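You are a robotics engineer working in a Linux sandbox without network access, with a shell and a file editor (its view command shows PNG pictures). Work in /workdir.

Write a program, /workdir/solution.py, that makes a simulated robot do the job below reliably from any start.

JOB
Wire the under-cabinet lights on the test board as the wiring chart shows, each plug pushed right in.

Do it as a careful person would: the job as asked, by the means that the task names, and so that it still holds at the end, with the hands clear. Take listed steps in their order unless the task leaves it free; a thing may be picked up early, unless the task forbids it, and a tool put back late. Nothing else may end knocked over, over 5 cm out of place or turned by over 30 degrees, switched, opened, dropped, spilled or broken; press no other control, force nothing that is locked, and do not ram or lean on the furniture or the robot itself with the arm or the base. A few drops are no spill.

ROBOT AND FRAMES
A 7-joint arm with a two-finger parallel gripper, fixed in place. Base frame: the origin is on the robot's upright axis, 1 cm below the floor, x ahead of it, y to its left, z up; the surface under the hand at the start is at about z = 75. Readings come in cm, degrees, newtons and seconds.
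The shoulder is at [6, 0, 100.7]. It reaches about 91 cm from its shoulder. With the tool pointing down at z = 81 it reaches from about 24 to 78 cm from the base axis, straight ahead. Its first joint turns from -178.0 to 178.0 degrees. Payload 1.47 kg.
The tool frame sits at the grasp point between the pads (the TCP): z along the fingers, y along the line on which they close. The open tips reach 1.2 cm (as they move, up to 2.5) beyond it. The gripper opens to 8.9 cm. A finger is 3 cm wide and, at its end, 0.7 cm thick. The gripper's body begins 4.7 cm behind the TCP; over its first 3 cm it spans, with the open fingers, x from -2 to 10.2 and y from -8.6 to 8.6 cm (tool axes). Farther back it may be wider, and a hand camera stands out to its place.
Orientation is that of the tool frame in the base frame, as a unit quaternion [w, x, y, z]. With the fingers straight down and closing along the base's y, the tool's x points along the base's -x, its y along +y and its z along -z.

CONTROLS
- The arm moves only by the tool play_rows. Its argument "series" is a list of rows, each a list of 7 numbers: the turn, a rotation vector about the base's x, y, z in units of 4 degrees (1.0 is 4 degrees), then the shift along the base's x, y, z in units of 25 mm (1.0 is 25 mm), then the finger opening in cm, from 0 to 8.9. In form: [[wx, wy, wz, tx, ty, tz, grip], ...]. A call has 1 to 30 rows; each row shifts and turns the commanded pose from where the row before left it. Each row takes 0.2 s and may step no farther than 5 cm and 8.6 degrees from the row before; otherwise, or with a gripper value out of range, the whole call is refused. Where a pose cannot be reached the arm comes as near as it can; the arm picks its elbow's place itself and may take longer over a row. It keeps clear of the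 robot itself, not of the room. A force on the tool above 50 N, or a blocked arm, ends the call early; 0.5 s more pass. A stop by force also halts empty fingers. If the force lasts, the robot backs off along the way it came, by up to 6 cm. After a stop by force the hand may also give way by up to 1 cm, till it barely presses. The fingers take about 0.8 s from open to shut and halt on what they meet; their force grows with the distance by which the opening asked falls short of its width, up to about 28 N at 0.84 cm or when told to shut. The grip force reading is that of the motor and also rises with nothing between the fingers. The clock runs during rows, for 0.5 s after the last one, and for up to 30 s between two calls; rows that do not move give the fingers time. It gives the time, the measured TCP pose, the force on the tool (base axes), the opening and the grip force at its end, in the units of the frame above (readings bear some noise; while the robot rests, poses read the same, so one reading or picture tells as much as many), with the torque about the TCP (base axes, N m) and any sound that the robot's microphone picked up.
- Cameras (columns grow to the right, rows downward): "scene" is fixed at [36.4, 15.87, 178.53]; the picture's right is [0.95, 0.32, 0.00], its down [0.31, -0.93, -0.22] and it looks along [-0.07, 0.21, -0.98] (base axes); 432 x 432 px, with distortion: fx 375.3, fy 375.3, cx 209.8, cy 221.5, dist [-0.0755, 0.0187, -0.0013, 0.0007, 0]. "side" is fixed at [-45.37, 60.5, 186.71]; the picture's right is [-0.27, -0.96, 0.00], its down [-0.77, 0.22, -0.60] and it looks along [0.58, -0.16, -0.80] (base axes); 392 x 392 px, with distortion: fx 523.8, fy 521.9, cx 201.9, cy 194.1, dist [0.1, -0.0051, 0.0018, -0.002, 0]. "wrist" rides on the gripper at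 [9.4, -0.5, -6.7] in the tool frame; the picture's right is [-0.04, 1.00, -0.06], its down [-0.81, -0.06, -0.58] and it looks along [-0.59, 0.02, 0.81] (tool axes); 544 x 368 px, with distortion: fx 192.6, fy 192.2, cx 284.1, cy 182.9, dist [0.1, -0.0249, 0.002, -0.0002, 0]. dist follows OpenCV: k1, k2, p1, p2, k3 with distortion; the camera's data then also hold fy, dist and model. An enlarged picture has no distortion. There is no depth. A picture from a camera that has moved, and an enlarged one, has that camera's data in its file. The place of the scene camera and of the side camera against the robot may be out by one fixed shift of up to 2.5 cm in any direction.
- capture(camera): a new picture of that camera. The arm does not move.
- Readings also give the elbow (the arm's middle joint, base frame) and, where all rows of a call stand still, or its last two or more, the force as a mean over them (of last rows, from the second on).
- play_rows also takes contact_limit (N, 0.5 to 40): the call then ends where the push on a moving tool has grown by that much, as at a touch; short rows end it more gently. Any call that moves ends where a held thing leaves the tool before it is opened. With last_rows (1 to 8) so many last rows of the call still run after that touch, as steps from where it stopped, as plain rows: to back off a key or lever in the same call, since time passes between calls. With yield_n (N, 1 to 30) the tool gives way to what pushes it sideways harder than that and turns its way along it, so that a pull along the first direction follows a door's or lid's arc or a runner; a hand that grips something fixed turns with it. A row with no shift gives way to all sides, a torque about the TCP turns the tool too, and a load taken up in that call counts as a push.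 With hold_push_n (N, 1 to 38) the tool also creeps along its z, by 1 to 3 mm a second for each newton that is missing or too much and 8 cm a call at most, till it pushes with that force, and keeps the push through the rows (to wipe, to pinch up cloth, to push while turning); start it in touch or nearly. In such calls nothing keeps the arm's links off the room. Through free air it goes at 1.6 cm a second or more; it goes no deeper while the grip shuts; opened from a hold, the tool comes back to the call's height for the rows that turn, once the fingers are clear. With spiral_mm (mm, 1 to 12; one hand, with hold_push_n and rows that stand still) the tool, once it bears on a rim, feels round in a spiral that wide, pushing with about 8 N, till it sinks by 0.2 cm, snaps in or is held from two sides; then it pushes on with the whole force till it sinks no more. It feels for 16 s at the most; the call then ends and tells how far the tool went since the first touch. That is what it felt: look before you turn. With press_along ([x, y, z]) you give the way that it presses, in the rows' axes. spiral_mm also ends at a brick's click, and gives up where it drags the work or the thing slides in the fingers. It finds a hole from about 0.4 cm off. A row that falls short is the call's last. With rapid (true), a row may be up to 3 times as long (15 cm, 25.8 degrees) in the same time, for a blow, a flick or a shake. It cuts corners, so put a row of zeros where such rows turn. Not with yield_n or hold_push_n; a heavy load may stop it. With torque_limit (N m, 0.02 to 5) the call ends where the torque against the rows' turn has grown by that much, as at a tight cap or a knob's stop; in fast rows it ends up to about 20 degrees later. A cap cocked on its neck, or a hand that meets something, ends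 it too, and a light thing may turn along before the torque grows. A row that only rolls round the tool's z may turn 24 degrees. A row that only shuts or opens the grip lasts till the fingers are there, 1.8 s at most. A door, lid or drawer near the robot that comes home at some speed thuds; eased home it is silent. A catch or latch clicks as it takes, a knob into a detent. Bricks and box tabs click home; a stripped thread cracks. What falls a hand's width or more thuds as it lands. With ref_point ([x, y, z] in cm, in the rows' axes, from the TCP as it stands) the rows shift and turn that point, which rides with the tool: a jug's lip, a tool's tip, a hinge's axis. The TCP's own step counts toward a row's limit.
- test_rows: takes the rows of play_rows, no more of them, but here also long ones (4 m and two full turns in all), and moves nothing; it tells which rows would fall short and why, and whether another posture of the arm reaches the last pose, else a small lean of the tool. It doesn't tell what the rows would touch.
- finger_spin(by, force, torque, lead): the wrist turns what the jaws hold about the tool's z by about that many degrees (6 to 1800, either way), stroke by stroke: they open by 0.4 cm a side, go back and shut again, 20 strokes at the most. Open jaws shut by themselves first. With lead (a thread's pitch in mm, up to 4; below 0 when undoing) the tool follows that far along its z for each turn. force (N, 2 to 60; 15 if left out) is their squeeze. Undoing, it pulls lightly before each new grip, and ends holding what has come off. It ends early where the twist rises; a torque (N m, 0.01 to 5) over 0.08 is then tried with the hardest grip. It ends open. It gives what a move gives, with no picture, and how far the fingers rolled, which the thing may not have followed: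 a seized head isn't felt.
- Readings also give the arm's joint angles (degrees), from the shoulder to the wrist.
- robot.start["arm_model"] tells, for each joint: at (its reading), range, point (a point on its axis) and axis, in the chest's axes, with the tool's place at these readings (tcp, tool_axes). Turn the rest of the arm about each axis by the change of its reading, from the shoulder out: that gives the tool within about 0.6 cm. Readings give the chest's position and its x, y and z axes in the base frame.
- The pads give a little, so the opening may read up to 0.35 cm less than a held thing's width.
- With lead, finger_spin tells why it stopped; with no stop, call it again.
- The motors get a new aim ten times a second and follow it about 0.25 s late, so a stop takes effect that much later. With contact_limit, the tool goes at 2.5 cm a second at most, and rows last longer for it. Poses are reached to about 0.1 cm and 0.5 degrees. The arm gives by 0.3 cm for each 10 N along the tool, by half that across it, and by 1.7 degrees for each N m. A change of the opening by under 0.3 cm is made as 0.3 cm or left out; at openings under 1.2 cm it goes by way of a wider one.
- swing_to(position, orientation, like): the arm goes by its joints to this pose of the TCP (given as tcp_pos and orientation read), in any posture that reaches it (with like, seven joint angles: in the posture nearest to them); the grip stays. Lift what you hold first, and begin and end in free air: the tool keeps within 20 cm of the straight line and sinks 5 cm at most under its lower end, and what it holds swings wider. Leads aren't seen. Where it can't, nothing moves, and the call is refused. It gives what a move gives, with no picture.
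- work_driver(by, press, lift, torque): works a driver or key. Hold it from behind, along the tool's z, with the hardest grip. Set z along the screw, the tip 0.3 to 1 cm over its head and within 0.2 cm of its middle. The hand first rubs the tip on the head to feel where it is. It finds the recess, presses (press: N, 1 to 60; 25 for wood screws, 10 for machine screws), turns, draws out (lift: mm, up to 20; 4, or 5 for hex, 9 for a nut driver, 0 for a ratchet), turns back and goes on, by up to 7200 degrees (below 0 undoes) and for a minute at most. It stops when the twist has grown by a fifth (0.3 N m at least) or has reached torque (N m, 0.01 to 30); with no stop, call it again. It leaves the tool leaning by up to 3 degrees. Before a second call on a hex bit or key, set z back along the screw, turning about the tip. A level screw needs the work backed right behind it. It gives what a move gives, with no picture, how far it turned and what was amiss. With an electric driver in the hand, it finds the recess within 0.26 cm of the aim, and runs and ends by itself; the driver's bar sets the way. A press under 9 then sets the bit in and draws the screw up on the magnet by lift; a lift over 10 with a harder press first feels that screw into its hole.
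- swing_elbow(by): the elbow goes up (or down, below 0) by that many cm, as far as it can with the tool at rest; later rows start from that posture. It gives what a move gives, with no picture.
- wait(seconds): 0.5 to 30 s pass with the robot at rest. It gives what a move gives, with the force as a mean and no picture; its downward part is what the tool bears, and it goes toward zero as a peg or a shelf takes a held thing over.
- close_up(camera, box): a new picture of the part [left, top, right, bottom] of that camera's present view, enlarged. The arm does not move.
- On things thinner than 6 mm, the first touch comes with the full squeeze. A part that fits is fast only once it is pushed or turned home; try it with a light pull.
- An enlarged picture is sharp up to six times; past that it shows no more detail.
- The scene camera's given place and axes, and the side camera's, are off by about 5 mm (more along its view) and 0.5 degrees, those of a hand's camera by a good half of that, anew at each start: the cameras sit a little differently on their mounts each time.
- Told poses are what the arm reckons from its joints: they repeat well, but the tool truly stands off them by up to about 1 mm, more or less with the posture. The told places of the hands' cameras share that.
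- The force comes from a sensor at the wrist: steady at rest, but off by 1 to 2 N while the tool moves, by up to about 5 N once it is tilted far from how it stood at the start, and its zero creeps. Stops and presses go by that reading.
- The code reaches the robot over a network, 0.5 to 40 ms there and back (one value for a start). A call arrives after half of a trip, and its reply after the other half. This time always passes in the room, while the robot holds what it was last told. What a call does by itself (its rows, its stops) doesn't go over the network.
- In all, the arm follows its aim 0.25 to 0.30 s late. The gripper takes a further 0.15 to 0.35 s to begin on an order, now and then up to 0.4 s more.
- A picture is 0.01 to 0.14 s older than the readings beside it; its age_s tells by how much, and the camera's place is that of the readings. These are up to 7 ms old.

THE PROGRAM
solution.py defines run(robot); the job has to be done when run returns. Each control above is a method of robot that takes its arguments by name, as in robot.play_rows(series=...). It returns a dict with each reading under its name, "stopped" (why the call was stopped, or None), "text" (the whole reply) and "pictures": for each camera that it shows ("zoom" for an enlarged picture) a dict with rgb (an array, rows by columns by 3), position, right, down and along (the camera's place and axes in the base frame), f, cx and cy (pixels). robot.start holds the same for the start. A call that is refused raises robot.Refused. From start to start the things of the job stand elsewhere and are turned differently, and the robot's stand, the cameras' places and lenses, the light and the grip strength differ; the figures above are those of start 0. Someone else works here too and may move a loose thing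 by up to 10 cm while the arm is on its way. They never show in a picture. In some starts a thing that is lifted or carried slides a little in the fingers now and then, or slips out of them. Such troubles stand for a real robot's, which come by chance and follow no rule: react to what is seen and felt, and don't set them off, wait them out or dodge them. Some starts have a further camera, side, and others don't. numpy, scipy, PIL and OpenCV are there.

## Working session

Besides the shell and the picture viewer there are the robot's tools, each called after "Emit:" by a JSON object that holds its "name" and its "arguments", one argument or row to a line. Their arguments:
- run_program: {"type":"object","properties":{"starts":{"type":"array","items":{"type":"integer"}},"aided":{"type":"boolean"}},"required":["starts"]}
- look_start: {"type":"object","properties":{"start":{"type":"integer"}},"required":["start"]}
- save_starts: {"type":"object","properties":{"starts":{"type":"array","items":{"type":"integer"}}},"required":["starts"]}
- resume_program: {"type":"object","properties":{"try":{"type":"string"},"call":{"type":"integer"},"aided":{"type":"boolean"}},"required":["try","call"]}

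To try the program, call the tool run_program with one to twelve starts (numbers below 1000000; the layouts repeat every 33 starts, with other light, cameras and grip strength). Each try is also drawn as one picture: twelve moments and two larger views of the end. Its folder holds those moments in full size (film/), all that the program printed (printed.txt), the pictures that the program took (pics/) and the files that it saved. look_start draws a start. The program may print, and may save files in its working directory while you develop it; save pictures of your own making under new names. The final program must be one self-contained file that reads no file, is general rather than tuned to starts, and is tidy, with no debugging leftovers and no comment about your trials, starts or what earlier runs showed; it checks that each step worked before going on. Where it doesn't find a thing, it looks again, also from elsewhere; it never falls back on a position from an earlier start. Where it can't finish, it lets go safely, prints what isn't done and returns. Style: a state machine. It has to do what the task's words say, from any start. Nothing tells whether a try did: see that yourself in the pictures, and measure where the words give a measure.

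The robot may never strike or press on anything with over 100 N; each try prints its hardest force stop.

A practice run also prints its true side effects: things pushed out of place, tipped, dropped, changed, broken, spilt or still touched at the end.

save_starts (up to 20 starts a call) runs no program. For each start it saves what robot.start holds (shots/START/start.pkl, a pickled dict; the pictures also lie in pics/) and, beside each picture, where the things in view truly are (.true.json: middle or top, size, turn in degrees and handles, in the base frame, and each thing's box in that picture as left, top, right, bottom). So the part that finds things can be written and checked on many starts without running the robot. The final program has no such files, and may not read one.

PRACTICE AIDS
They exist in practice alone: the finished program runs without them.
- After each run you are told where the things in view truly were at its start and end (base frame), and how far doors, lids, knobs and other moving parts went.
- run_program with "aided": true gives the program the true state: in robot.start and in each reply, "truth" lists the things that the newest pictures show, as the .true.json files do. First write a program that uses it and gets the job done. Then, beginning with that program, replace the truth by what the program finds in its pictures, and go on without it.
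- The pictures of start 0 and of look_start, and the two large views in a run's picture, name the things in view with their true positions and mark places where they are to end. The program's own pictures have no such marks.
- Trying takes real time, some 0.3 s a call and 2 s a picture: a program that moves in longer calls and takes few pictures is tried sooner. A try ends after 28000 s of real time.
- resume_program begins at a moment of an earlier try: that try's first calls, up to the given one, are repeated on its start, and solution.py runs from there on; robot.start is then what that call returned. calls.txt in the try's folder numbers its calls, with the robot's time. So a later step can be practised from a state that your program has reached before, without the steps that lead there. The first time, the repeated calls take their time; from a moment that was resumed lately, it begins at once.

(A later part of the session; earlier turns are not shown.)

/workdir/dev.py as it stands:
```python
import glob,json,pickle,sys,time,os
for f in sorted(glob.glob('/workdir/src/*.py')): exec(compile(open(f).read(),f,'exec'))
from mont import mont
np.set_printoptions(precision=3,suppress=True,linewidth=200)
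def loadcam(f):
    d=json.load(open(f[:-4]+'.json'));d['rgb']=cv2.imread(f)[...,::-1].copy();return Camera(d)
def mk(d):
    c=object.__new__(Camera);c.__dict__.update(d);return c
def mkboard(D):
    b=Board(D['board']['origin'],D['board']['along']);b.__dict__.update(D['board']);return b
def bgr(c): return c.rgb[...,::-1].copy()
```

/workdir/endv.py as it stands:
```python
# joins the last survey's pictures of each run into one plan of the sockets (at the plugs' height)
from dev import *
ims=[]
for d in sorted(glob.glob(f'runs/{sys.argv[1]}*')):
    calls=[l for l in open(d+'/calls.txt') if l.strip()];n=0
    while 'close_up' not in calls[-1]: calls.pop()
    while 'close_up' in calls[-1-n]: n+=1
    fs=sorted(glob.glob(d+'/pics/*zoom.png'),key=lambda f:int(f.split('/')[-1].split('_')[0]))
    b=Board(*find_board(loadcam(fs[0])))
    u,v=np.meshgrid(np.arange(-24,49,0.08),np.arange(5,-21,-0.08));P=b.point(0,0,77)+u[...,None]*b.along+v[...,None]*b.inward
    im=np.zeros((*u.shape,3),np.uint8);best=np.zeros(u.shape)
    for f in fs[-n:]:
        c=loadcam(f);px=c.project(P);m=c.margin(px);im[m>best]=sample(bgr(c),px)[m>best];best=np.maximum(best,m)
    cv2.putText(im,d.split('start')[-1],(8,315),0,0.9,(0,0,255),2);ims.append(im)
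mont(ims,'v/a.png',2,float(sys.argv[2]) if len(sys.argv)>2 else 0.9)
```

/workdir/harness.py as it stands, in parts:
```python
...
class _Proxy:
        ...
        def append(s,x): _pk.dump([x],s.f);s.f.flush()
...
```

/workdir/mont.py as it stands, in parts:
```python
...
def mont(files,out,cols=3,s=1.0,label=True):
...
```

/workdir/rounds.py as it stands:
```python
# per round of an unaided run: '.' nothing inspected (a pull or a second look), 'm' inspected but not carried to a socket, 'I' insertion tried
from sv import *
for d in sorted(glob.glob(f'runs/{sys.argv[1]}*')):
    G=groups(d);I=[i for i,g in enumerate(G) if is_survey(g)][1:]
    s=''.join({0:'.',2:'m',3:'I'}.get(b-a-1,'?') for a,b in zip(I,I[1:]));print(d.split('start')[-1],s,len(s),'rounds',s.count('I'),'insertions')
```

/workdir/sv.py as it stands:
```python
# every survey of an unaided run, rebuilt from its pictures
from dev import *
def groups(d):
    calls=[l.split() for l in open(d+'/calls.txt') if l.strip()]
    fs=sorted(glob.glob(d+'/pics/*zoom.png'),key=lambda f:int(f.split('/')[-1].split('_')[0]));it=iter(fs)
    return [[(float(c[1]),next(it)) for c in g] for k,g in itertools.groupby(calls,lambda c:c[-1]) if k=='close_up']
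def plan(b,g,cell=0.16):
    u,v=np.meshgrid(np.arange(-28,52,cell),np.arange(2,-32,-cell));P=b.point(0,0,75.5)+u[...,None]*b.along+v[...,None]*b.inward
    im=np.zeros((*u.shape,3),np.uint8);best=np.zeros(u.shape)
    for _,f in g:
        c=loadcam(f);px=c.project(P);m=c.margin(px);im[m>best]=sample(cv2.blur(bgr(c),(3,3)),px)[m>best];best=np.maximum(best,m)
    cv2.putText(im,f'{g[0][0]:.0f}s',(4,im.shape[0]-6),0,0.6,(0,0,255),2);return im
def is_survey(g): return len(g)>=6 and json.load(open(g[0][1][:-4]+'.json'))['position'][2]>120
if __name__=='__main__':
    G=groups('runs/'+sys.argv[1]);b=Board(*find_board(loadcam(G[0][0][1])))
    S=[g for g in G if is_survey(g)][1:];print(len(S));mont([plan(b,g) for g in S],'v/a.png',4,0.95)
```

View /workdir/v/a.png

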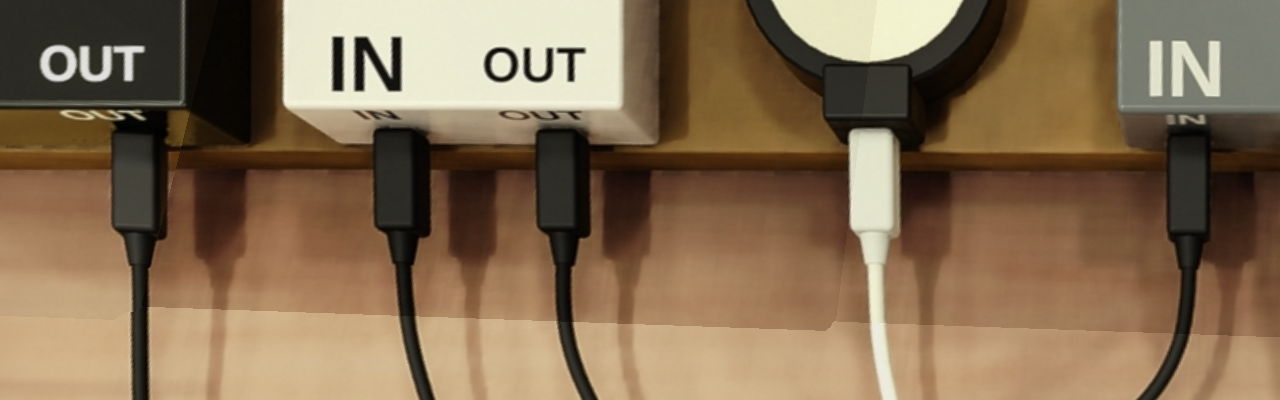

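Emit:
{"name": "run_program", "arguments": {
  "starts": [4027,4028,4029,4030,4031,4032,4033]
}}

```text
start 4027: the program ran to its end; ended at 774 s after 692 calls; force stops 0; side effects: none; picture: runs/044_start4027/film.png
truly, at the start (base frame, cm): black lead middle [6.7, 54.4, 74.8]; black lead plug middle [3.0, 66.2, 74.9], turned 6.0 degrees; black lead plug middle [12.0, 63.4, 74.9], turned 1.0 degrees; black lead middle [13.1, 52.8, 74.6]; black lead plug middle [20.9, 61.8, 74.9], turned -76.0 degrees; black lead plug middle [22.7, 54.8, 74.9], turned -76.0 degrees; white lead middle [19.6, 49.6, 74.8]; white lead plug middle [27.8, 57.8, 74.9], turned -98.0 degrees; white lead plug middle [31.7, 47.0, 74.9], turned -83.0 degrees; white lead middle [30.0, 45.5, 74.6]; white lead plug middle [38.0, 53.0, 74.9], turned -66.0 degrees; white lead plug middle [41.0, 46.5, 74.9], turned -66.0 degrees; white lead middle [32.4, 32.9, 74.6]; white lead plug middle [43.4, 37.1, 74.9], turned -89.0 degrees; white lead plug middle [40.3, 34.8, 74.9], turned -47.0 degrees; white lead middle [43.1, 23.0, 74.6]
truly, at the end (base frame, cm): black lead middle [20.2, 64.8, 75.9]; black lead plug middle [25.5, 74.3, 77.3], turned -47.0 degrees; black lead plug middle [30.1, 69.4, 77.3], turned -47.0 degrees; black lead middle [32.3, 52.6, 75.9]; black lead plug middle [32.9, 66.4, 77.3], turned -47.0 degrees; black lead plug middle [43.7, 54.7, 77.3], turned -47.0 degrees; white lead middle [36.2, 47.5, 75.7]; white lead plug middle [38.3, 60.6, 77.3], turned -47.0 degrees; white lead plug middle [47.8, 50.3, 77.3], turned -47.0 degrees; white lead middle [44.3, 39.8, 75.8]; white lead plug middle [45.8, 52.5, 77.3], turned -47.0 degrees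; white lead plug middle [57.4, 40.1, 77.3], turned -47.0 degrees; white lead middle [50.0, 34.1, 75.7]; white lead plug middle [49.9, 48.1, 77.3], turned -47.0 degrees; white lead plug middle [63.7, 33.7, 77.3], turned -47.0 degrees; white lead middle [53.8, 30.9, 75.7]
All six leads are plugged in as the chart shows.

start 4028: the program ran to its end; ended at 743 s after 629 calls; force stops 0; side effects: none; picture: runs/044_start4028/film.png
truly, at the start (base frame, cm): black lead middle [11.2, 68.5, 73.3]; black lead plug middle [15.0, 78.1, 73.7], turned -42.0 degrees; black lead plug middle [21.6, 74.4, 73.7], turned -48.0 degrees; black lead middle [15.6, 54.2, 73.5]; black lead plug middle [15.1, 65.6, 73.7], turned -28.0 degrees; black lead plug middle [20.2, 63.3, 73.7], turned 3.0 degrees; white lead middle [22.5, 51.5, 73.3]; white lead plug middle [28.1, 59.8, 73.7], turned -57.0 degrees; white lead plug middle [35.7, 53.8, 73.7], turned -72.0 degrees; white lead middle [36.2, 31.3, 73.3]; white lead plug middle [41.1, 39.7, 73.7], turned -49.0 degrees; white lead plug middle [46.9, 36.3, 73.7], turned -70.0 degrees; white lead middle [34.8, 29.3, 73.5]; white lead plug middle [46.0, 33.5, 73.7], turned -48.0 degrees; white lead plug middle [44.0, 27.3, 73.7], turned -88.0 degrees; white lead middle [50.5, 25.3, 73.3]
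truly, at the end (base frame, cm): black lead middle [29.4, 52.5, 74.7]; black lead plug middle [31.5, 65.0, 76.1], turned -48.0 degrees; black lead plug middle [42.1, 53.2, 76.1], turned -49.0 degrees; black lead middle [18.8, 63.3, 74.7]; black lead plug middle [24.3, 73.0, 76.1], turned -48.0 degrees; black lead plug middle [28.7, 68.1, 76.2], turned -48.0 degrees; white lead middle [33.7, 46.9, 74.4]; white lead plug middle [36.8, 59.1, 76.1], turned -48.0 degrees; white lead plug middle [46.2, 48.7, 76.1], turned -48.0 degrees; white lead middle [48.1, 32.7, 74.5]; white lead plug middle [48.2, 46.4, 76.1], turned -48.0 degrees; white lead plug middle [61.8, 31.8, 76.1], turned -49.0 degrees; white lead middle [42.0, 38.8, 74.8]; white lead plug middle [44.2, 50.9, 76.1], turned -47.0 degrees; white lead plug middle [55.6, 38.3, 76.1], turned -47.0 degrees; white lead middle [51.8, 29.1, 74.5]
All six leads are plugged in as the chart shows.

start 4029: the program ran to its end; ended at 826 s after 899 calls; force stops 0; side effects: none; picture: runs/044_start4029/film.png
truly, at the start (base frame, cm): black lead middle [18.7, 48.8, 75.0]; black lead plug middle [21.5, 59.7, 75.3], turned -30.0 degrees; black lead plug middle [28.3, 54.7, 75.3], turned -44.0 degrees; black lead middle [31.8, 40.9, 75.1]; black lead plug middle [36.1, 49.2, 75.3], turned -63.0 degrees; black lead plug middle [43.8, 45.6, 75.3], turned -58.0 degrees; white lead middle [29.5, 34.5, 75.2]; white lead plug middle [42.2, 37.2, 75.3], turned -106.0 degrees; white lead plug middle [37.1, 34.5, 75.3], turned -66.0 degrees; white lead middle [37.6, 26.2, 75.0]; white lead plug middle [47.7, 33.9, 75.3], turned -80.0 degrees; white lead plug middle [47.4, 22.8, 75.3], turned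 -81.0 degrees; white lead middle [60.6, 13.4, 75.0]; white lead plug middle [64.1, 24.0, 75.3], turned -27.0 degrees; white lead plug middle [70.6, 17.9, 75.3], turned -8.0 degrees; white lead middle [50.6, 3.8, 75.0]
truly, at the end (base frame, cm): black lead middle [30.5, 54.7, 76.4]; black lead plug middle [36.0, 64.0, 77.8], turned -49.0 degrees; black lead plug middle [40.4, 59.0, 77.8], turned -48.0 degrees; black lead middle [40.8, 43.1, 76.5]; black lead plug middle [43.2, 55.9, 77.8], turned -48.0 degrees; black lead plug middle [53.5, 43.9, 77.8], turned -49.0 degrees; white lead middle [46.2, 36.7, 76.3]; white lead plug middle [48.4, 50.0, 77.8], turned -49.0 degrees; white lead plug middle [57.6, 39.4, 77.8], turned -49.0 degrees; white lead middle [54.3, 28.4, 76.2]; white lead plug middle [55.6, 41.7, 77.8], turned -48.0 degrees; white lead plug middle [66.8, 28.9, 77.8], turned -49.0 degrees; white lead middle [58.4, 24.2, 76.1]; white lead plug middle [59.6, 37.1, 77.8], turned -48.0 degrees; white lead plug middle [72.9, 22.3, 77.7], turned -49.0 degrees; white lead middle [62.7, 19.8, 76.4]
All six leads are plugged in as the chart shows.

start 4030: the program ran to its end; ended at 768 s after 720 calls; force stops 0; side effects: none; picture: runs/044_start4030/film.png
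truly, at the start (base frame, cm): black lead middle [8.2, 55.3, 74.3]; black lead plug middle [3.8, 62.7, 74.6], turned 5.0 degrees; black lead plug middle [10.3, 68.3, 74.6], turned 19.0 degrees; black lead middle [5.3, 34.0, 74.2]; black lead plug middle [7.8, 43.1, 74.7], turned -81.0 degrees; black lead plug middle [16.7, 38.7, 74.8], turned -49.0 degrees; white lead middle [15.5, 38.5, 74.4]; white lead plug middle [22.3, 47.8, 74.6], turned -54.0 degrees; white lead plug middle [26.5, 42.0, 74.6], turned -54.0 degrees; white lead middle [33.4, 30.0, 74.3]; white lead plug middle [32.5, 41.7, 74.6], turned -23.0 degrees; white lead plug middle [41.5, 37.9, 74.6], turned -16.0 degrees; white lead middle [40.5, 24.9, 74.4]; white lead plug middle [45.0, 35.4, 74.6], turned -39.0 degrees; white lead plug middle [46.0, 31.9, 74.6], turned -1.0 degrees; white lead middle [40.9, 4.4, 74.3]
truly, at the end (base frame, cm): black lead middle [9.9, 58.6, 75.6]; black lead plug middle [16.0, 66.8, 77.2], turned -45.0 degrees; black lead plug middle [20.5, 62.3, 77.1], turned -45.0 degrees; black lead middle [22.7, 45.9, 75.6]; black lead plug middle [23.5, 59.2, 77.1], turned -46.0 degrees; black lead plug middle [34.3, 48.1, 77.1], turned -46.0 degrees; white lead middle [26.2, 41.2, 75.5]; white lead plug middle [29.0, 53.6, 77.1], turned -45.0 degrees; white lead plug middle [38.7, 43.6, 77.1], turned -46.0 degrees; white lead middle [35.5, 32.8, 75.5]; white lead plug middle [36.5, 45.8, 77.1], turned -45.0 degrees; white lead plug middle [48.5, 33.6, 77.1], turned -46.0 degrees; white lead middle [40.7, 27.7, 75.5]; white lead plug middle [41.0, 41.3, 77.1], turned -45.0 degrees; white lead plug middle [54.9, 27.2, 77.1], turned -46.0 degrees; white lead middle [44.5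, 24.3, 75.6]
All six leads are plugged in as the chart shows.

start 4031: the program ran to its end; ended at 883 s after 726 calls; force stops 0; side effects: none; picture: runs/044_start4031/film.png
truly, at the start (base frame, cm): black lead middle [17.5, 47.2, 73.9]; black lead plug middle [25.7, 57.7, 74.2], turned -44.0 degrees; black lead plug middle [26.9, 46.9, 74.2], turned -54.0 degrees; black lead middle [18.4, 38.7, 74.0]; black lead plug middle [22.8, 46.8, 74.2], turned -70.0 degrees; black lead plug middle [30.1, 42.7, 74.2], turned -84.0 degrees; white lead middle [33.5, 33.3, 73.8]; white lead plug middle [43.5, 43.4, 74.2], turned -57.0 degrees; white lead plug middle [44.0, 26.9, 74.2], turned -94.0 degrees; white lead middle [45.4, 17.9, 73.9]; white lead plug middle [48.9, 28.4, 74.2], turned -38.0 degrees; white lead plug middle [54.6, 24.0, 74.2], turned -38.0 degrees; white lead middle [41.1, 9.6, 73.9]; white lead plug middle [46.5, 19.5, 74.2], turned -34.0 degrees; white lead plug middle [52.9, 11.7, 74.2], turned -66.0 degrees; white lead middle [54.2, -5.3, 73.8]
truly, at the end (base frame, cm): black lead middle [28.7, 49.3, 75.1]; black lead plug middle [34.8, 58.0, 76.6], turned -50.0 degrees; black lead plug middle [39.1, 52.8, 76.6], turned -50.0 degrees; black lead middle [39.9, 36.3, 75.2]; black lead plug middle [41.8, 49.7, 76.6], turned -50.0 degrees; black lead plug middle [52.0, 37.4, 76.6], turned -51.0 degrees; white lead middle [43.1, 31.8, 74.9]; white lead plug middle [46.9, 43.6, 76.6], turned -50.0 degrees; white lead plug middle [55.8, 32.9, 76.6], turned -50.0 degrees; white lead middle [57.2, 17.0, 75.0]; white lead plug middle [57.7, 30.6, 76.6], turned -49.0 degrees; white lead plug middle [70.9, 15.5,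 76.6], turned -51.0 degrees; white lead middle [51.7, 22.2, 75.1]; white lead plug middle [53.9, 35.1, 76.6], turned -49.0 degrees; white lead plug middle [64.9, 22.2, 76.6], turned -50.0 degrees; white lead middle [60.4, 13.7, 75.3]
All six leads are plugged in as the chart shows.

start 4032: the program ran to its end; ended at 728 s after 702 calls; force stops 0; side effects: none; picture: runs/044_start4032/film.png
truly, at the start (base frame, cm): black lead middle [42.5, 42.9, 74.9]; black lead plug middle [53.8, 44.6, 75.3], turned -104.0 degrees; black lead plug middle [51.7, 40.7, 75.3], turned -81.0 degrees; black lead middle [43.0, 32.2, 74.9]; black lead plug middle [54.1, 37.9, 75.3], turned -78.0 degrees; black lead plug middle [52.2, 23.1, 75.3], turned -122.0 degrees; white lead middle [40.5, 22.3, 74.9]; white lead plug middle [52.8, 19.6, 75.3], turned -112.0 degrees; white lead plug middle [46.1, 13.2, 75.3], turned -143.0 degrees; white lead middle [38.1, -1.2, 74.9]; white lead plug middle [47.4, 6.7, 75.3], turned -47.0 degrees; white lead plug middle [48.2, -2.8, 75.3], turned -68.0 degrees; white lead middle [45.9, -14.4, 74.9]; white lead plug middle [55.0, -11.7, 75.3], turned -97.0 degrees; white lead plug middle [57.7, -15.6, 75.3], turned -87.0 degrees; white lead middle [44.4, -23.9, 75.0]
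truly, at the end (base frame, cm): black lead middle [45.9, 32.7, 76.3]; black lead plug middle [56.0, 37.5, 77.7], turned -86.0 degrees; black lead plug middle [56.4, 31.0, 77.8], turned -86.0 degrees; black lead middle [47.0, 18.1, 76.2]; black lead plug middle [56.7, 26.8, 77.7], turned -86.0 degrees; black lead plug middle [57.7, 11.1, 77.8], turned -86.0 degrees; white lead middle [47.2, 11.0, 76.1]; white lead plug middle [57.2, 18.9, 77.7], turned -86.0 degrees; white lead plug middle [58.1, 4.9, 77.7], turned -86.0 degrees; white lead middle [48.7, -0.8, 76.1]; white lead plug middle [57.8, 8.0, 77.7], turned -85.0 degrees; white lead plug middle [59.1, -9.0, 77.7], turned -87.0 degrees; white lead middle [49.3, -8.7, 76.2]; white lead plug middle [58.3, 1.8, 77.7], turned -85.0 degrees; white lead plug middle [59.8, -18.0, 77.7], turned -87.0 degrees; white lead middle [50.2, -13.8, 76.4]
All six leads are plugged in as the chart shows.

start 4033: the program ran to its end; ended at 818 s after 690 calls; force stops 0; side effects: none; picture: runs/044_start4033/film.png
truly, at the start (base frame, cm): black lead middle [12.3, 44.1, 74.5]; black lead plug middle [18.0, 53.4, 74.8], turned -55.0 degrees; black lead plug middle [22.4, 48.7, 74.8], turned -44.0 degrees; black lead middle [23.7, 23.3, 74.5]; black lead plug middle [19.2, 35.0, 74.8], turned 0.0 degrees; black lead plug middle [33.1, 32.1, 74.8], turned -29.0 degrees; white lead middle [28.1, 27.9, 74.6]; white lead plug middle [32.0, 38.6, 74.8], turned -15.0 degrees; white lead plug middle [35.5, 35.1, 74.8], turned -12.0 degrees; white lead middle [36.5, 18.3, 74.5]; white lead plug middle [42.7, 27.0, 74.8], turned -39.0 degrees; white lead plug middle [46.7, 22.7, 74.8], turned -54.0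 degrees; white lead middle [41.1, 4.4, 74.5]; white lead plug middle [44.5, 14.0, 74.8], turned -53.0 degrees; white lead plug middle [53.9, 8.4, 74.8], turned -60.0 degrees; white lead middle [60.4, 0.7, 74.5]
truly, at the end (base frame, cm): black lead middle [21.0, 49.2, 75.8]; black lead plug middle [26.1, 58.9, 77.3], turned -46.0 degrees; black lead plug middle [30.5, 54.3, 77.3], turned -46.0 degrees; black lead middle [31.4, 38.5, 75.9]; black lead plug middle [33.5, 51.2, 77.3], turned -46.0 degrees; black lead plug middle [44.2, 40.0, 77.3], turned -46.0 degrees; white lead middle [35.4, 34.2, 75.8]; white lead plug middle [39.0, 45.6, 77.3], turned -45.0 degrees; white lead plug middle [48.7, 35.5, 77.3], turned -46.0 degrees; white lead middle [45.3, 24.9, 75.7]; white lead plug middle [46.5, 37.8, 77.3], turned -45.0 degrees; white lead plug middle [58.5, 25.5, 77.3], turned -46.0 degrees; white lead middle [50.8, 19.3, 75.6]; white lead plug middle [50.9, 33.2, 77.3], turned -46.0 degrees; white lead plug middle [64.8, 19.0, 77.3], turned -46.0 degrees; white lead middle [54.6, 16.0, 76.0]
All six leads are plugged in as the chart shows.
```

```bash
cd /workdir && python3 rounds.py 044; python3 endv.py 044 0.7; md5sum solution.py final_v2.py runs/044_start40*/solution.py; cat runs/044_start*/printed.txt
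```

```text
4027 IIIIII.IIIIII 13 rounds 12 insertions
4028 IIII.IIIIIIII 13 rounds 12 insertions
4029 II.I.IIIIIIIII 14 rounds 12 insertions
4030 IIIII.IIIIIII 13 rounds 12 insertions
4031 II.IIII.I.II.III 16 rounds 12 insertions
4032 IIIIIIIIIIII 12 rounds 12 insertions
4033 II..IIIIIIIIII 14 rounds 12 insertions
37db6be0749eb5b16c88b5ab99c9284c  solution.py
37db6be0749eb5b16c88b5ab99c9284c  final_v2.py
37db6be0749eb5b16c88b5ab99c9284c  runs/044_start4027/solution.py
37db6be0749eb5b16c88b5ab99c9284c  runs/044_start4028/solution.py
37db6be0749eb5b16c88b5ab99c9284c  runs/044_start4029/solution.py
37db6be0749eb5b16c88b5ab99c9284c  runs/044_start4030/solution.py
37db6be0749eb5b16c88b5ab99c9284c  runs/044_start4031/solution.py
37db6be0749eb5b16c88b5ab99c9284c  runs/044_start4032/solution.py
37db6be0749eb5b16c88b5ab99c9284c  runs/044_start4033/solution.py
All six leads are plugged in as the chart shows.
All six leads are plugged in as the chart shows.
All six leads are plugged in as the chart shows.
All six leads are plugged in as the chart shows.
All six leads are plugged in as the chart shows.
All six leads are plugged in as the chart shows.
All six leads are plugged in as the chart shows.
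```

View /workdir/v/a.png

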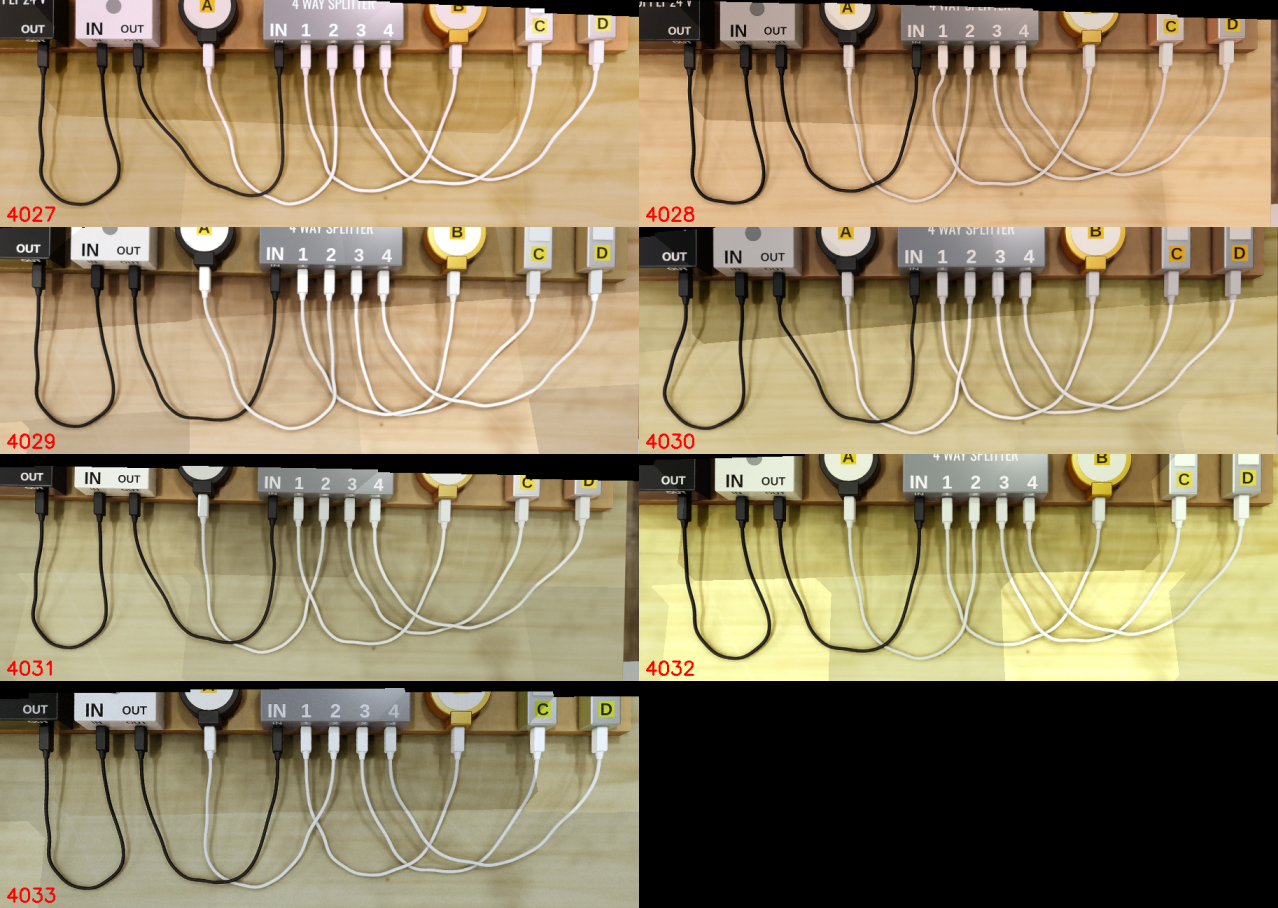

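```bash
cd /workdir && cat rounds.py; for r in 041 042 043 044; do python3 rounds.py $r; done; grep -nE "open\(|imwrite|imread|pickle|truth|np\.load|np\.save|TODO|debug|trial" solution.py; grep -nE "^(import|from) " solution.py; grep -n "print(" solution.py; grep -nE "^class |^def |^    def " solution.py | sed -n 60,200p
```

```text
# per round of an unaided run: '.' nothing inspected (a pull or a second look), 'm' inspected but not carried to a socket, 'I' insertion tried
from sv import *
for d in sorted(glob.glob(f'runs/{sys.argv[1]}*')):
    G=groups(d);I=[i for i,g in enumerate(G) if is_survey(g)][1:]
    s=''.join({0:'.',2:'m',3:'I'}.get(b-a-1,'?') for a,b in zip(I,I[1:]));print(d.split('start')[-1],s,len(s),'rounds',s.count('I'),'insertions')
4015 IIIIIIIIIIII 12 rounds 12 insertions
4016 IIIIIIIII.III 13 rounds 12 insertions
4017 IIIIIIIIIIII 12 rounds 12 insertions
4018 IIIIIIIIII.II 13 rounds 12 insertions
4019 II.IIIIIIII..I.I 16 rounds 12 insertions
4042 .II.II.IIIII.I...II 19 rounds 12 insertions
4043 .II.IIIII.I..I.I.I...I 22 rounds 12 insertions
4020 IIIIIIIIIIII 12 rounds 12 insertions
4021 IIII.IIIIII.II 14 rounds 12 insertions
4022 IIImI.I..III.II.m.I.....I 25 rounds 12 insertions
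4023 IIIIIIIIII..II 14 rounds 12 insertions
4024 II.I..II.IIIIIII 16 rounds 12 insertions
4025 IIIIIIII.I.III 14 rounds 12 insertions
4026 IIII..IIIIII......I........I 28 rounds 12 insertions
4027 IIIIII.IIIIII 13 rounds 12 insertions
4028 IIII.IIIIIIII 13 rounds 12 insertions
4029 II.I.IIIIIIIII 14 rounds 12 insertions
4030 IIIII.IIIIIII 13 rounds 12 insertions
4031 II.IIII.I.II.III 16 rounds 12 insertions
4032 IIIIIIIIIIII 12 rounds 12 insertions
4033 II..IIIIIIIIII 14 rounds 12 insertions
7:import enum
8:import heapq
9:import itertools
11:import cv2
12:import numpy as np
13:from scipy import ndimage as ndi
14:from scipy.optimize import least_squares, linear_sum_assignment
15:from scipy.sparse.csgraph import dijkstra
16:from scipy.spatial import cKDTree
17:from scipy.spatial.transform import Rotation
1259:            print(f"The step {state.value} failed: {error!r}")
1814:            print(f"Not done: {self.problem}; {len(set(self.seated) - self.amiss)} of 12 plugs are in.")
1816:            print("All six leads are plugged in as the chart shows.")
552:def tint_and_light(rgb, blur):
559:def unclipped(ground_tint, ground_light, tint, light, wood):
565:def plainness(tint, ground_tint, neutral):
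571:def lead_masks(plain, light, ground_light, divide):
577:def broad_median(image, low, high):
583:class TopView(Camera):
586:    def __init__(self, cameras, board, table_z):
608:    def sort_pixels(self, u, v, seen):
650:def plug_parts():
652:    def rings(*cuts):
666:class Plug:
669:    def __init__(self, colour, pos, yaw, tilt=0.0, roll=0.0, scale=1.0):
676:    def with_numbers(self, numbers):
679:    def place(self, points):
682:    def at(self, x):
686:    def middle(self):
689:    def cover(self, camera):
696:    def outline(self, camera):
718:def fit_plug(guess, spread, views, reaches, start=None):
753:def close_masks(camera, tints, colour):
761:def patch(xs, ys):
765:def find_plugs(view, colour, scale, seated):
819:def cable_pieces(mask, plug_cover):
853:def bridges(ends, ways, toll):
891:def routes_from(first, plug_count, pieces, links, longest):
910:def smoothed(line, pieces):
923:def guessed_cable(first, last, length):
932:def trace(view, colour, plugs, length):
955:    def cable(passed):
991:class Bundle:
994:    def __init__(self, plugs, sockets, pairings, earlier=None):
1003:    def seat(self, plug, socket):
1007:    def drift(self, pairs, later_pairs, later_plugs):
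1027:class Lead:
1030:    def __init__(self, colour, line, sockets):
1043:    def nodes(end):
1046:    def pose(self, end, node=1):
1052:    def looped(self):
1057:    def crossed(self):
1061:    def dragged(self, held, goal, release):
1091:    def plugged(self, end, socket, board):
1099:def hindrances(leads, index, end, node=1):
1106:    def within(rear, fore, half_width):
1118:def crampedness(point, board):
1123:def crossings(path, lines):
1125:    def left(a, b, point):
1132:def hookings(leads, index, end, link, board):
1144:def plan_moves(leads, board, open_links, first_cost):
1211:class State(enum.Enum):
1230:class Push(enum.Enum):
1236:class Job:
1239:    def __init__(self, robot):
1250:    def run(self):
1255:    def step(self, state):
1267:    def give_up(self, problem):
1273:    def look_from(self, eye, axes):
1276:    def close_up(self, targets, room):
1279:    def colour_of(self, socket):
1282:    def partner_of(self, socket):
1285:    def plug_in(self, socket):
1288:    def rise(self, height):
1299:    def setbacks_at(self, place, kind):
1302:    def note_setback(self, place, kind):
1306:    def hold_pose(self, plug, pitch, roll=0.0):
1315:    def lean_for(self, plug, rolls=(0,)):
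1324:    def socket_lean(self, socket):
1327:    def lower_onto(self, pos, axes, opening):
1343:    def let_go(self):
1350:    def top_view(self, place):
1365:    def find_board(self):
1385:    def find_sockets(self):
1404:    def read_chart(self):
1422:    def feel_table(self):
1441:    def withdraw(self):
1459:    def protrusion(self, socket):
1470:    def survey(self):
1492:    def miswired(self, colour, cables):
1499:    def choose(self):
1549:    def trouble(self, leads):
1554:    def look_again(self, times):
1562:    def holds_on(self, index, end, nodes):
1574:    def pull_cost(self, index, end, node, spot, shift):
1604:    def plan_pull(self):
1625:    def pull_free(self):
1641:    def room_at(self, point):
1647:    def inspect(self):
1669:    def grasp(self, pitch, roll=0.0):
1685:    def pick_up(self):
1690:    def holding_pose(self, front, heading, roll=0.0):
1695:    def still_holding(self):
1698:    def carry(self):
1710:    def shift_held(self, shift):
1713:    def look_at_held(self):
1729:    def push(self, seat):
1749:    def insert(self):
1777:    def unplug(self):
1793:    def lay_down(self):
1805:    def finish(self):
1812:    def report(self):
1819:def run(robot):Traceback (most recent call last):
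  File "/workdir/rounds.py", line 4, in <module>
    G=groups(d);I=[i for i,g in enumerate(G) if is_survey(g)][1:]
  File "/workdir/sv.py", line 6, in groups
    return [[(float(c[1]),next(it)) for c in g] for k,g in itertools.groupby(calls,lambda c:c[-1]) if k=='close_up']
                          ~~~~^^^^
StopIteration
```

```bash
cd /workdir && awk '{print $1,$2,$4}' runs/043_start4022/calls.txt | awk '{ if ($3!=p) { if (p!="") printf "%s x%d (@%s %ss); ", p, n, s, t; p=$3; n=0; s=$1; t=$2 } n++ } END { printf "%s x%d\n", p, n }' | fold -w 220 | head -70; grep -v -E "play_rows$|close_up$|capture$|wait$|test_rows$" runs/043_start4022/calls.txt | head
```

```text
play_rows x1 (@1 6.0s); close_up x1 (@2 6.0s); play_rows x1 (@3 10.7s); close_up x3 (@4 10.7s); play_rows x1 (@7 12.6s); close_up x3 (@8 12.6s); play_rows x1 (@11 15.4s); close_up x2 (@12 15.4s); play_rows x1 (@14 17.2s)
; close_up x1 (@15 17.2s); play_rows x1 (@16 19.7s); close_up x1 (@17 19.7s); play_rows x1 (@18 21.6s); close_up x2 (@19 21.6s); play_rows x1 (@21 28.0s); close_up x2 (@22 28.0s); play_rows x1 (@24 30.0s); close_up x1 (@
25 30.0s); play_rows x1 (@26 31.9s); close_up x3 (@27 31.9s); play_rows x1 (@30 34.1s); close_up x3 (@31 34.1s); play_rows x1 (@34 36.4s); close_up x1 (@35 36.4s); play_rows x1 (@36 37.9s); close_up x1 (@37 37.9s); play_
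rows x1 (@38 39.6s); close_up x1 (@39 39.6s); play_rows x1 (@40 40.8s); close_up x1 (@41 40.8s); play_rows x1 (@42 47.0s); close_up x1 (@43 47.0s); play_rows x1 (@44 50.4s); close_up x4 (@45 50.4s); play_rows x1 (@49 53.
7s); close_up x1 (@50 53.7s); play_rows x1 (@51 57.0s); close_up x23 (@52 57.0s); play_rows x9 (@75 62.9s); close_up x22 (@84 82.4s); play_rows x1 (@106 94.7s); close_up x1 (@107 94.7s); play_rows x1 (@108 96.5s); close_
up x1 (@109 96.5s); play_rows x9 (@110 98.2s); close_up x1 (@119 115.8s); play_rows x13 (@120 117.3s); close_up x22 (@133 139.0s); play_rows x1 (@155 148.0s); close_up x1 (@156 148.0s); play_rows x1 (@157 150.0s); close_
up x1 (@158 150.0s); play_rows x10 (@159 151.7s); close_up x1 (@169 173.0s); play_rows x13 (@170 174.5s); swing_to x1 (@183 197.4s); play_rows x1 (@184 198.3s); close_up x22 (@185 198.3s); play_rows x1 (@207 206.0s); clo
se_up x1 (@208 206.0s); play_rows x1 (@209 207.8s); close_up x1 (@210 207.8s); play_rows x10 (@211 210.2s); close_up x1 (@221 231.8s); play_rows x12 (@222 233.2s); close_up x28 (@234 253.4s); play_rows x1 (@262 263.5s); 
close_up x1 (@263 263.5s); play_rows x1 (@264 265.7s); close_up x1 (@265 265.7s); play_rows x7 (@266 268.1s); close_up x22 (@273 285.5s); play_rows x1 (@295 293.8s); close_up x1 (@296 293.8s); play_rows x1 (@297 295.7s);
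 close_up x1 (@298 295.7s); play_rows x9 (@299 297.6s); close_up x1 (@308 312.4s); play_rows x13 (@309 313.9s); close_up x21 (@322 335.6s); play_rows x12 (@343 343.7s); swing_to x1 (@355 371.1s); play_rows x1 (@356 372.1
s); close_up x24 (@357 372.1s); play_rows x1 (@381 379.4s); close_up x1 (@382 379.4s); play_rows x1 (@383 381.4s); close_up x1 (@384 381.4s); play_rows x9 (@385 383.3s); close_up x1 (@394 395.9s); play_rows x13 (@395 397
.3s); close_up x22 (@408 418.9s); play_rows x1 (@430 424.7s); swing_to x1 (@431 426.0s); play_rows x1 (@432 427.0s); close_up x22 (@433 427.0s); play_rows x12 (@455 435.2s); swing_to x1 (@467 462.7s); play_rows x1 (@468 
463.6s); close_up x23 (@469 463.7s); play_rows x1 (@492 470.6s); close_up x1 (@493 470.6s); play_rows x1 (@494 472.4s); close_up x1 (@495 472.4s); play_rows x9 (@496 474.0s); close_up x1 (@505 490.0s); play_rows x13 (@50
6 491.4s); swing_to x1 (@519 513.4s); play_rows x1 (@520 514.4s); close_up x20 (@521 514.4s); play_rows x1 (@541 522.6s); close_up x1 (@542 522.6s); play_rows x1 (@543 524.4s); close_up x1 (@544 524.4s); play_rows x9 (@5
45 526.4s); close_up x1 (@554 542.1s); play_rows x12 (@555 543.6s); swing_to x1 (@567 565.1s); play_rows x1 (@568 566.0s); close_up x22 (@569 566.1s); play_rows x1 (@591 573.5s); close_up x1 (@592 573.5s); play_rows x1 (
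@593 575.5s); close_up x1 (@594 575.5s); play_rows x9 (@595 577.5s); close_up x1 (@604 590.4s); play_rows x13 (@605 591.9s); close_up x26 (@618 613.1s); play_rows x12 (@644 621.3s); close_up x22 (@656 649.8s); play_rows 
x1 (@678 658.2s); close_up x1 (@679 658.2s); play_rows x1 (@680 660.2s); close_up x1 (@681 660.2s); play_rows x10 (@682 662.1s); close_up x1 (@692 682.4s); play_rows x13 (@693 683.9s); swing_to x1 (@706 706.5s); play_row
s x1 (@707 707.5s); close_up x22 (@708 707.5s); play_rows x1 (@730 715.3s); close_up x1 (@731 715.3s); play_rows x1 (@732 717.2s); close_up x1 (@733 717.2s); play_rows x9 (@734 718.8s); close_up x1 (@743 732.2s); play_ro
ws x13 (@744 733.6s); swing_to x1 (@757 756.0s); play_rows x1 (@758 756.9s); close_up x20 (@759 756.9s); play_rows x1 (@779 763.2s); close_up x19 (@780 763.2s); play_rows x1 (@799 769.6s); close_up x1 (@800 769.6s); play
_rows x1 (@801 771.5s); close_up x1 (@802 771.5s); play_rows x9 (@803 773.9s); close_up x22 (@812 794.1s); play_rows x12 (@834 801.3s); close_up x22 (@846 827.1s); play_rows x1 (@868 833.7s); close_up x1 (@869 833.7s); p
lay_rows x1 (@870 835.5s); close_up x1 (@871 835.5s); play_rows x9 (@872 837.1s); close_up x1 (@881 851.3s); play_rows x13 (@882 852.7s); swing_to x1 (@895 875.9s); play_rows x1 (@896 876.8s); close_up x27 (@897 876.9s);
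 play_rows x12 (@924 887.9s); close_up x22 (@936 916.3s); play_rows x1 (@958 923.0s); close_up x22 (@959 923.0s); play_rows x12 (@981 930.4s); close_up x22 (@993 958.2s); play_rows x12 (@1015 965.1s); close_up x19 (@1027
 991.1s); play_rows x12 (@1046 998.8s); close_up x22 (@1058 1024.1s); play_rows x1 (@1080 1031.8s); close_up x1 (@1081 1031.8s); play_rows x1 (@1082 1033.6s); close_up x1 (@1083 1033.6s); play_rows x10 (@1084 1035.2s); c
lose_up x1 (@1094 1055.1s); play_rows x13 (@1095 1056.5s); swing_to x1 (@1108 1079.1s); play_rows x1 (@1109 1080.1s); close_up x20
183 197.4 s swing_to
355 371.1 s swing_to
431 426.0 s swing_to
467 462.7 s swing_to
519 513.4 s swing_to
567 565.1 s swing_to
706 706.5 s swing_to
757 756.0 s swing_to
895 875.9 s swing_to
1108 1079.1 s swing_to
```

```bash
cd /workdir && sed -n 1285,1350p solution.py; sed -n 1441,1458p solution.py; sed -n 1625,1712p solution.py; sed -n 262,274p runs/043_start4022/calls.txt; sed -n 799,813p runs/043_start4022/calls.txt; echo normal; sed -n 295,309p runs/043_start4022/calls.txt
cat > t46.py <<'E'
from sv import *
d='runs/043_start4022'
G=groups(d)
ims=[]
for g in G:
    if len(g)==1 and g[0][0] in (263.5,265.7,293.8,295.7,769.6,771.5,833.7,835.5):
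        im=cv2.resize(cv2.imread(g[0][1]),(320,320));cv2.putText(im,str(g[0][0]),(5,20),0,0.7,(0,0,255),2);ims.append(im)
mont(ims,'v/a.png',4,1.0)
E
python3 t46.py
```

```text
    def plug_in(self, socket):
        return Plug(self.colour_of(socket), self.board.sockets[socket], bearing(self.board.inward), scale=self.scale)

    def rise(self, height):
        """Lifts the fingertips to at least this height above the table; False if something held them."""
        hand = self.hand
        lack = self.table_z + height + tip_drop(hand.axes) - hand.pos[2]
        if lack < 0.1:
            return True
        goals = [hand.pos + UP * lack + unit((SHOULDER - hand.pos) * [1, 1, 0]) * back for back in range(15)]
        goal = next((goal for goal in goals if hand.reaches(goal, hand.axes)), goals[0])
        return hand.move(goal, hand.axes, via=[(hand.pos + UP * min(lack / 2, 3), hand.axes)],
                         step=0.8, contact_limit=4)

    def setbacks_at(self, place, kind):
        return sum(k == kind and np.linalg.norm(p - place[:2]) < 1.5 for p, k in self.setbacks)

    def note_setback(self, place, kind):
        self.setbacks.append((place[:2], kind))
        return State.WITHDRAW

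    def hold_pose(self, plug, pitch, roll=0.0):
        """The tool's pose on a plug's body, with the fingers short of its front and of its underside."""
        axes = tool_axes(plug.heading, pitch)
        corner = axes @ [FINGER_HALF_WIDTH, 0, TIP_REACH]
        offset = -plug.heading * (corner @ plug.heading + FINGER_SETBACK)
        lowest = max(plug.at(-0.8 * BODY)[2] - BODY_HALF * plug.scale, self.table_z) + TIP_CLEARANCE
        offset[2] = lowest + tip_drop(axes) - plug.pos[2]
        return plug.pos + turn(plug.heading, roll) @ offset, turn(plug.heading, roll) @ axes

    def lean_for(self, plug, rolls=(0,)):
        """The least pitch and roll with which the hand reaches a plug, or None."""
        leans = sorted(itertools.product(range(0, 31, 2), rolls), key=lambda lean: lean[0] + 0.3 * abs(lean[1]))
        for lean in leans:
            pos, axes = self.hold_pose(plug, *lean)
            if self.hand.reaches(pos + plug.heading * 0.8, axes):
                return lean
        return None

    def socket_lean(self, socket):
        return self.lean_for(self.plug_in(socket), range(-20, 21, 5)) or (32, 0)

    def lower_onto(self, pos, axes, opening):
        """Lowers the open fingers to a pose, feeling their way; tells how far above it they came to rest."""
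        hand = self.hand
        hand.grip = opening
        above = np.append(pos[:2], max(pos[2] + 2, self.table_z + CARRY_HEIGHT + tip_drop(axes)))
        if not hand.travel(above + UP * 2, axes) or not hand.move(above, axes, rest=1):
            return np.inf
        if hand.move(pos + UP * 1.5, axes, step=0.5, contact_limit=4):
            hand.move(pos + UP * 1.3, axes, rest=1)
            if hand.move(pos, axes, step=0.15, contact_limit=3):
                return 0.0
        hand.play(hand.still(1))
        short = hand.pos[2] - pos[2]
        hand.move(pos + UP * (short + 0.08), axes, rest=1)
        return short

    def let_go(self):
        """Takes the strain off the fingers and opens them a little."""
        hand = self.hand
        hand.move(hand.pos, hand.aim_axes, step=0.5, rest=1)
        hand.set_grip(max(hand.gap + 0.6, 1.3))
        self.held = None

    def top_view(self, place):
    def withdraw(self):
        """Lifts the empty hand out of the cables' reach, and sheds any that has caught on a finger."""
        hand, board = self.hand, self.board
        slack = board.point(board.flat(hand.pos)[0], -7.5, self.table_z + 9)

        def shed(yaw, roll):
            leaning = turn(board.along, 30) @ turn(board.inward, roll) @ tool_axes(turn(UP, yaw) @ board.inward)
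            hand.move(slack, step=0.8, contact_limit=8)
            hand.set_grip(7.0)
            return (hand.travel(slack, leaning, contact_limit=6)
                    and hand.move(slack - leaning[:, 2] * 16, leaning, step=0.8, contact_limit=5)
                    and self.rise(CLEAR_HEIGHT))

        if not self.rise(CLEAR_HEIGHT) and not any(shed(*turns) for turns in SHEDDING_TURNS):
            return self.give_up("a cable is caught on the hand")
        hand.grip, self.rounds = 2.2, self.rounds + 1
        return State.SURVEY

    def pull_free(self):
        """Draws a plug that cannot be taken where it lies into the open."""
        hand, plan = self.hand, self.plan_pull()
        if plan is not None:
            node, angle, (spot, axes), shift = plan
            if any(self.lower_onto(spot, axes, opening) < (0.45 if node < 3 else 0.15)
                   for opening in (1.9, 2.8 if node < 3 else 1.3)):
                hand.set_grip(0)
                if hand.gap > 0.05:
                    hand.move(hand.pos + UP * 0.7, axes)
                    hand.move(hand.pos + shift, axes, step=0.5, contact_limit=5)
                self.let_go()
            self.pulls.append((node, angle))
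            self.note_setback(spot, "cable")
        return self.note_setback(self.plug.pos, "pull")

    def room_at(self, point):
        """How far a point lies inside the free part of the table."""
        u, v = self.board.flat(np.append(point[:2], 0))
        left, right, near = self.view.edges
        return min(u - left, right - u, v - near, -1.5 - v)

    def inspect(self):
        """Measures the chosen plug from two sides."""
        plug, views = self.plug, []
        axes = tool_axes(plug.heading, 5)
        for side in (-9.5, 9.5):
            self.look_from(plug.middle + UP * 19 + plug.heading * 3 + axes[:, 1] * side, axes)
            camera = self.close_up(plug.middle, 3.5)
            views.append((camera, [close_masks(camera, self.tints, plug.colour)[plug.colour]] * 2))
        guess = Plug(plug.colour, plug.pos, plug.yaw, scale=self.scale)
        lift = unit(self.view.pos - plug.pos)
        fits = [fit_plug(guess, [1, 1, 0.6, 0.5, 0.2, 1, 0.015], views, [0.4, 0.3, 0.2, 0.12, 0.08, 0.08],
                         Plug(plug.colour, plug.pos + lift * height, plug.yaw, 0, roll, self.scale))
                for roll in (-0.5, 0, 0.5) for height in (0, 0.5, 1.1, 1.7, 2.4)]
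        fitted, share = max(fits, key=lambda fit: fit[1])
        if share < 0.35:
            return self.note_setback(plug.pos, "pick")
        self.plug, gaps = fitted, np.linalg.norm(self.board.sockets - fitted.at(BARREL / 2), axis=1)
        if gaps.min() < 0.9:
            self.socket = int(gaps.argmin())
            return State.UNPLUG
        return State.PICK_UP

    def grasp(self, pitch, roll=0.0):
        """Closes the fingers on the chosen plug; False if they did not get it."""
        hand, plug, width = self.hand, self.plug, 2 * BODY_HALF * self.scale
        pos, axes = self.hold_pose(plug, pitch, roll)
        opening = width * (1 + 0.35 * abs(np.sin(2 * (plug.roll - np.radians(roll))))) + 0.55
        if self.lower_onto(pos, axes, opening) > 0.35 - 0.01 * pitch:
            return False
        hand.set_grip(0)
        if not -0.2 < hand.gap - width < 0.15:
            self.let_go()
            return False
        frame = hand.axes * [1, -1, -1]
        self.held = Plug(plug.colour, (plug.pos - hand.pos) @ frame * [1, 0, 1], 0.0,
                         np.arcsin(plug.axes[:, 0] @ frame[:, 2]), scale=self.scale)
        return True

    def pick_up(self):
        plug = self.plug
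        pitch = max(self.socket_lean(self.socket)[0] + np.degrees(plug.tilt), (self.lean_for(plug) or [30])[0])
        return State.CARRY if self.grasp(pitch) else self.note_setback(plug.pos, "pick")

    def holding_pose(self, front, heading, roll=0.0):
        """The tool's pose that puts the held plug level, with its body's front at this point."""
        axes = turn(heading, roll) @ tool_axes(heading, -np.degrees(self.held.tilt))
        return front - axes * [1, -1, -1] @ (self.held.pos * [1, 0, 1]), axes

    def still_holding(self):
        return self.hand.gap > 2 * BODY_HALF * self.scale - 0.25

    def carry(self):
        hand, board = self.hand, self.board
        front = np.append((board.sockets[self.socket] - board.inward * 2.0)[:2], self.table_z + CARRY_HEIGHT)
        pos, axes = self.holding_pose(front, board.inward, self.socket_lean(self.socket)[1])
        arrived = (hand.move(np.append(hand.pos[:2], pos[2]), step=0.5, contact_limit=5)
                   and hand.travel(pos, axes, step=0.5, contact_limit=min(5 + 2 * self.tugs, 11)))
        if not self.still_holding():
            self.let_go()
            return State.WITHDRAW
        self.tugs += not arrived
        return State.INSERT if arrived else State.LAY_DOWN

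    def shift_held(self, shift):
        self.held = Plug(self.held.colour, self.held.pos + shift, 0.0, self.held.tilt, scale=self.scale)

262 263.5 s play_rows
263 263.5 s close_up
264 265.7 s play_rows
265 265.7 s close_up
266 268.1 s play_rows
267 269.9 s play_rows
268 272.2 s play_rows
269 273.0 s play_rows
270 273.9 s play_rows
271 282.7 s play_rows
272 285.4 s play_rows
273 285.5 s close_up
274 285.5 s close_up
799 769.6 s play_rows
800 769.6 s close_up
801 771.5 s play_rows
802 771.5 s close_up
803 773.9 s play_rows
804 775.6 s play_rows
805 777.6 s play_rows
806 778.6 s play_rows
807 780.5 s play_rows
808 781.3 s play_rows
809 782.2 s play_rows
810 791.4 s play_rows
811 794.1 s play_rows
812 794.1 s close_up
813 794.2 s close_up
normal
295 293.8 s play_rows
296 293.8 s close_up
297 295.7 s play_rows
298 295.7 s close_up
299 297.6 s play_rows
300 298.6 s play_rows
301 300.6 s play_rows
302 301.5 s play_rows
303 303.9 s play_rows
304 305.5 s play_rows
305 308.1 s play_rows
306 311.6 s play_rows
307 312.4 s play_rows
308 312.4 s close_up
309 313.9 s play_rows
```

View /workdir/v/a.png

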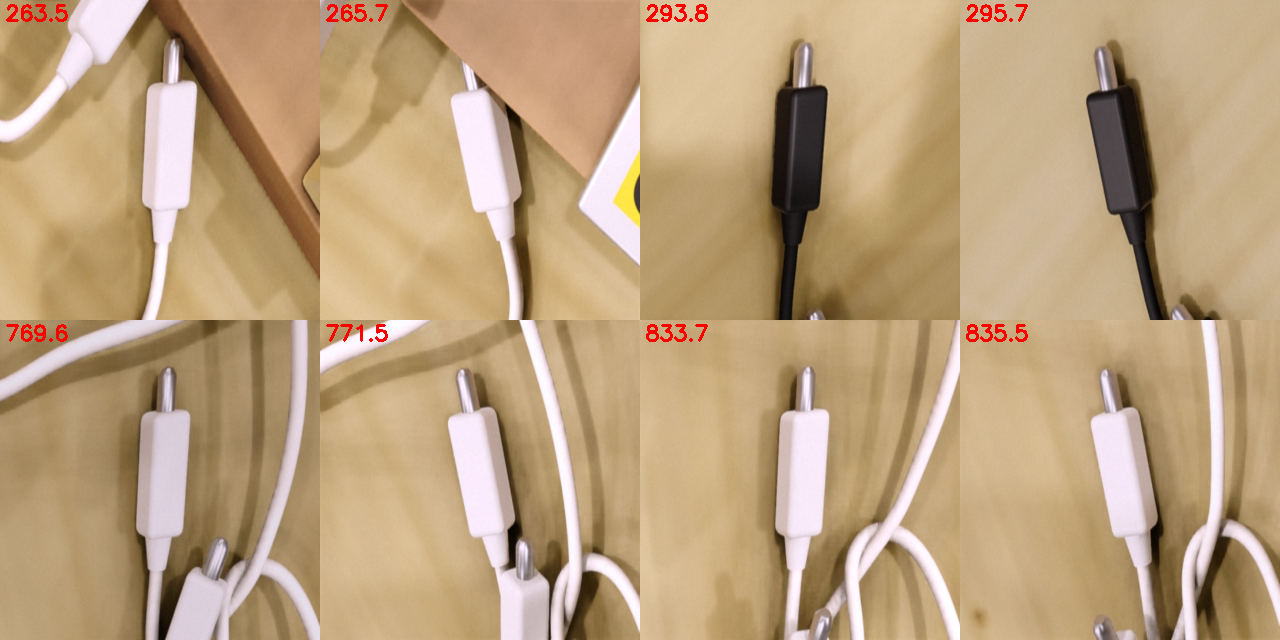

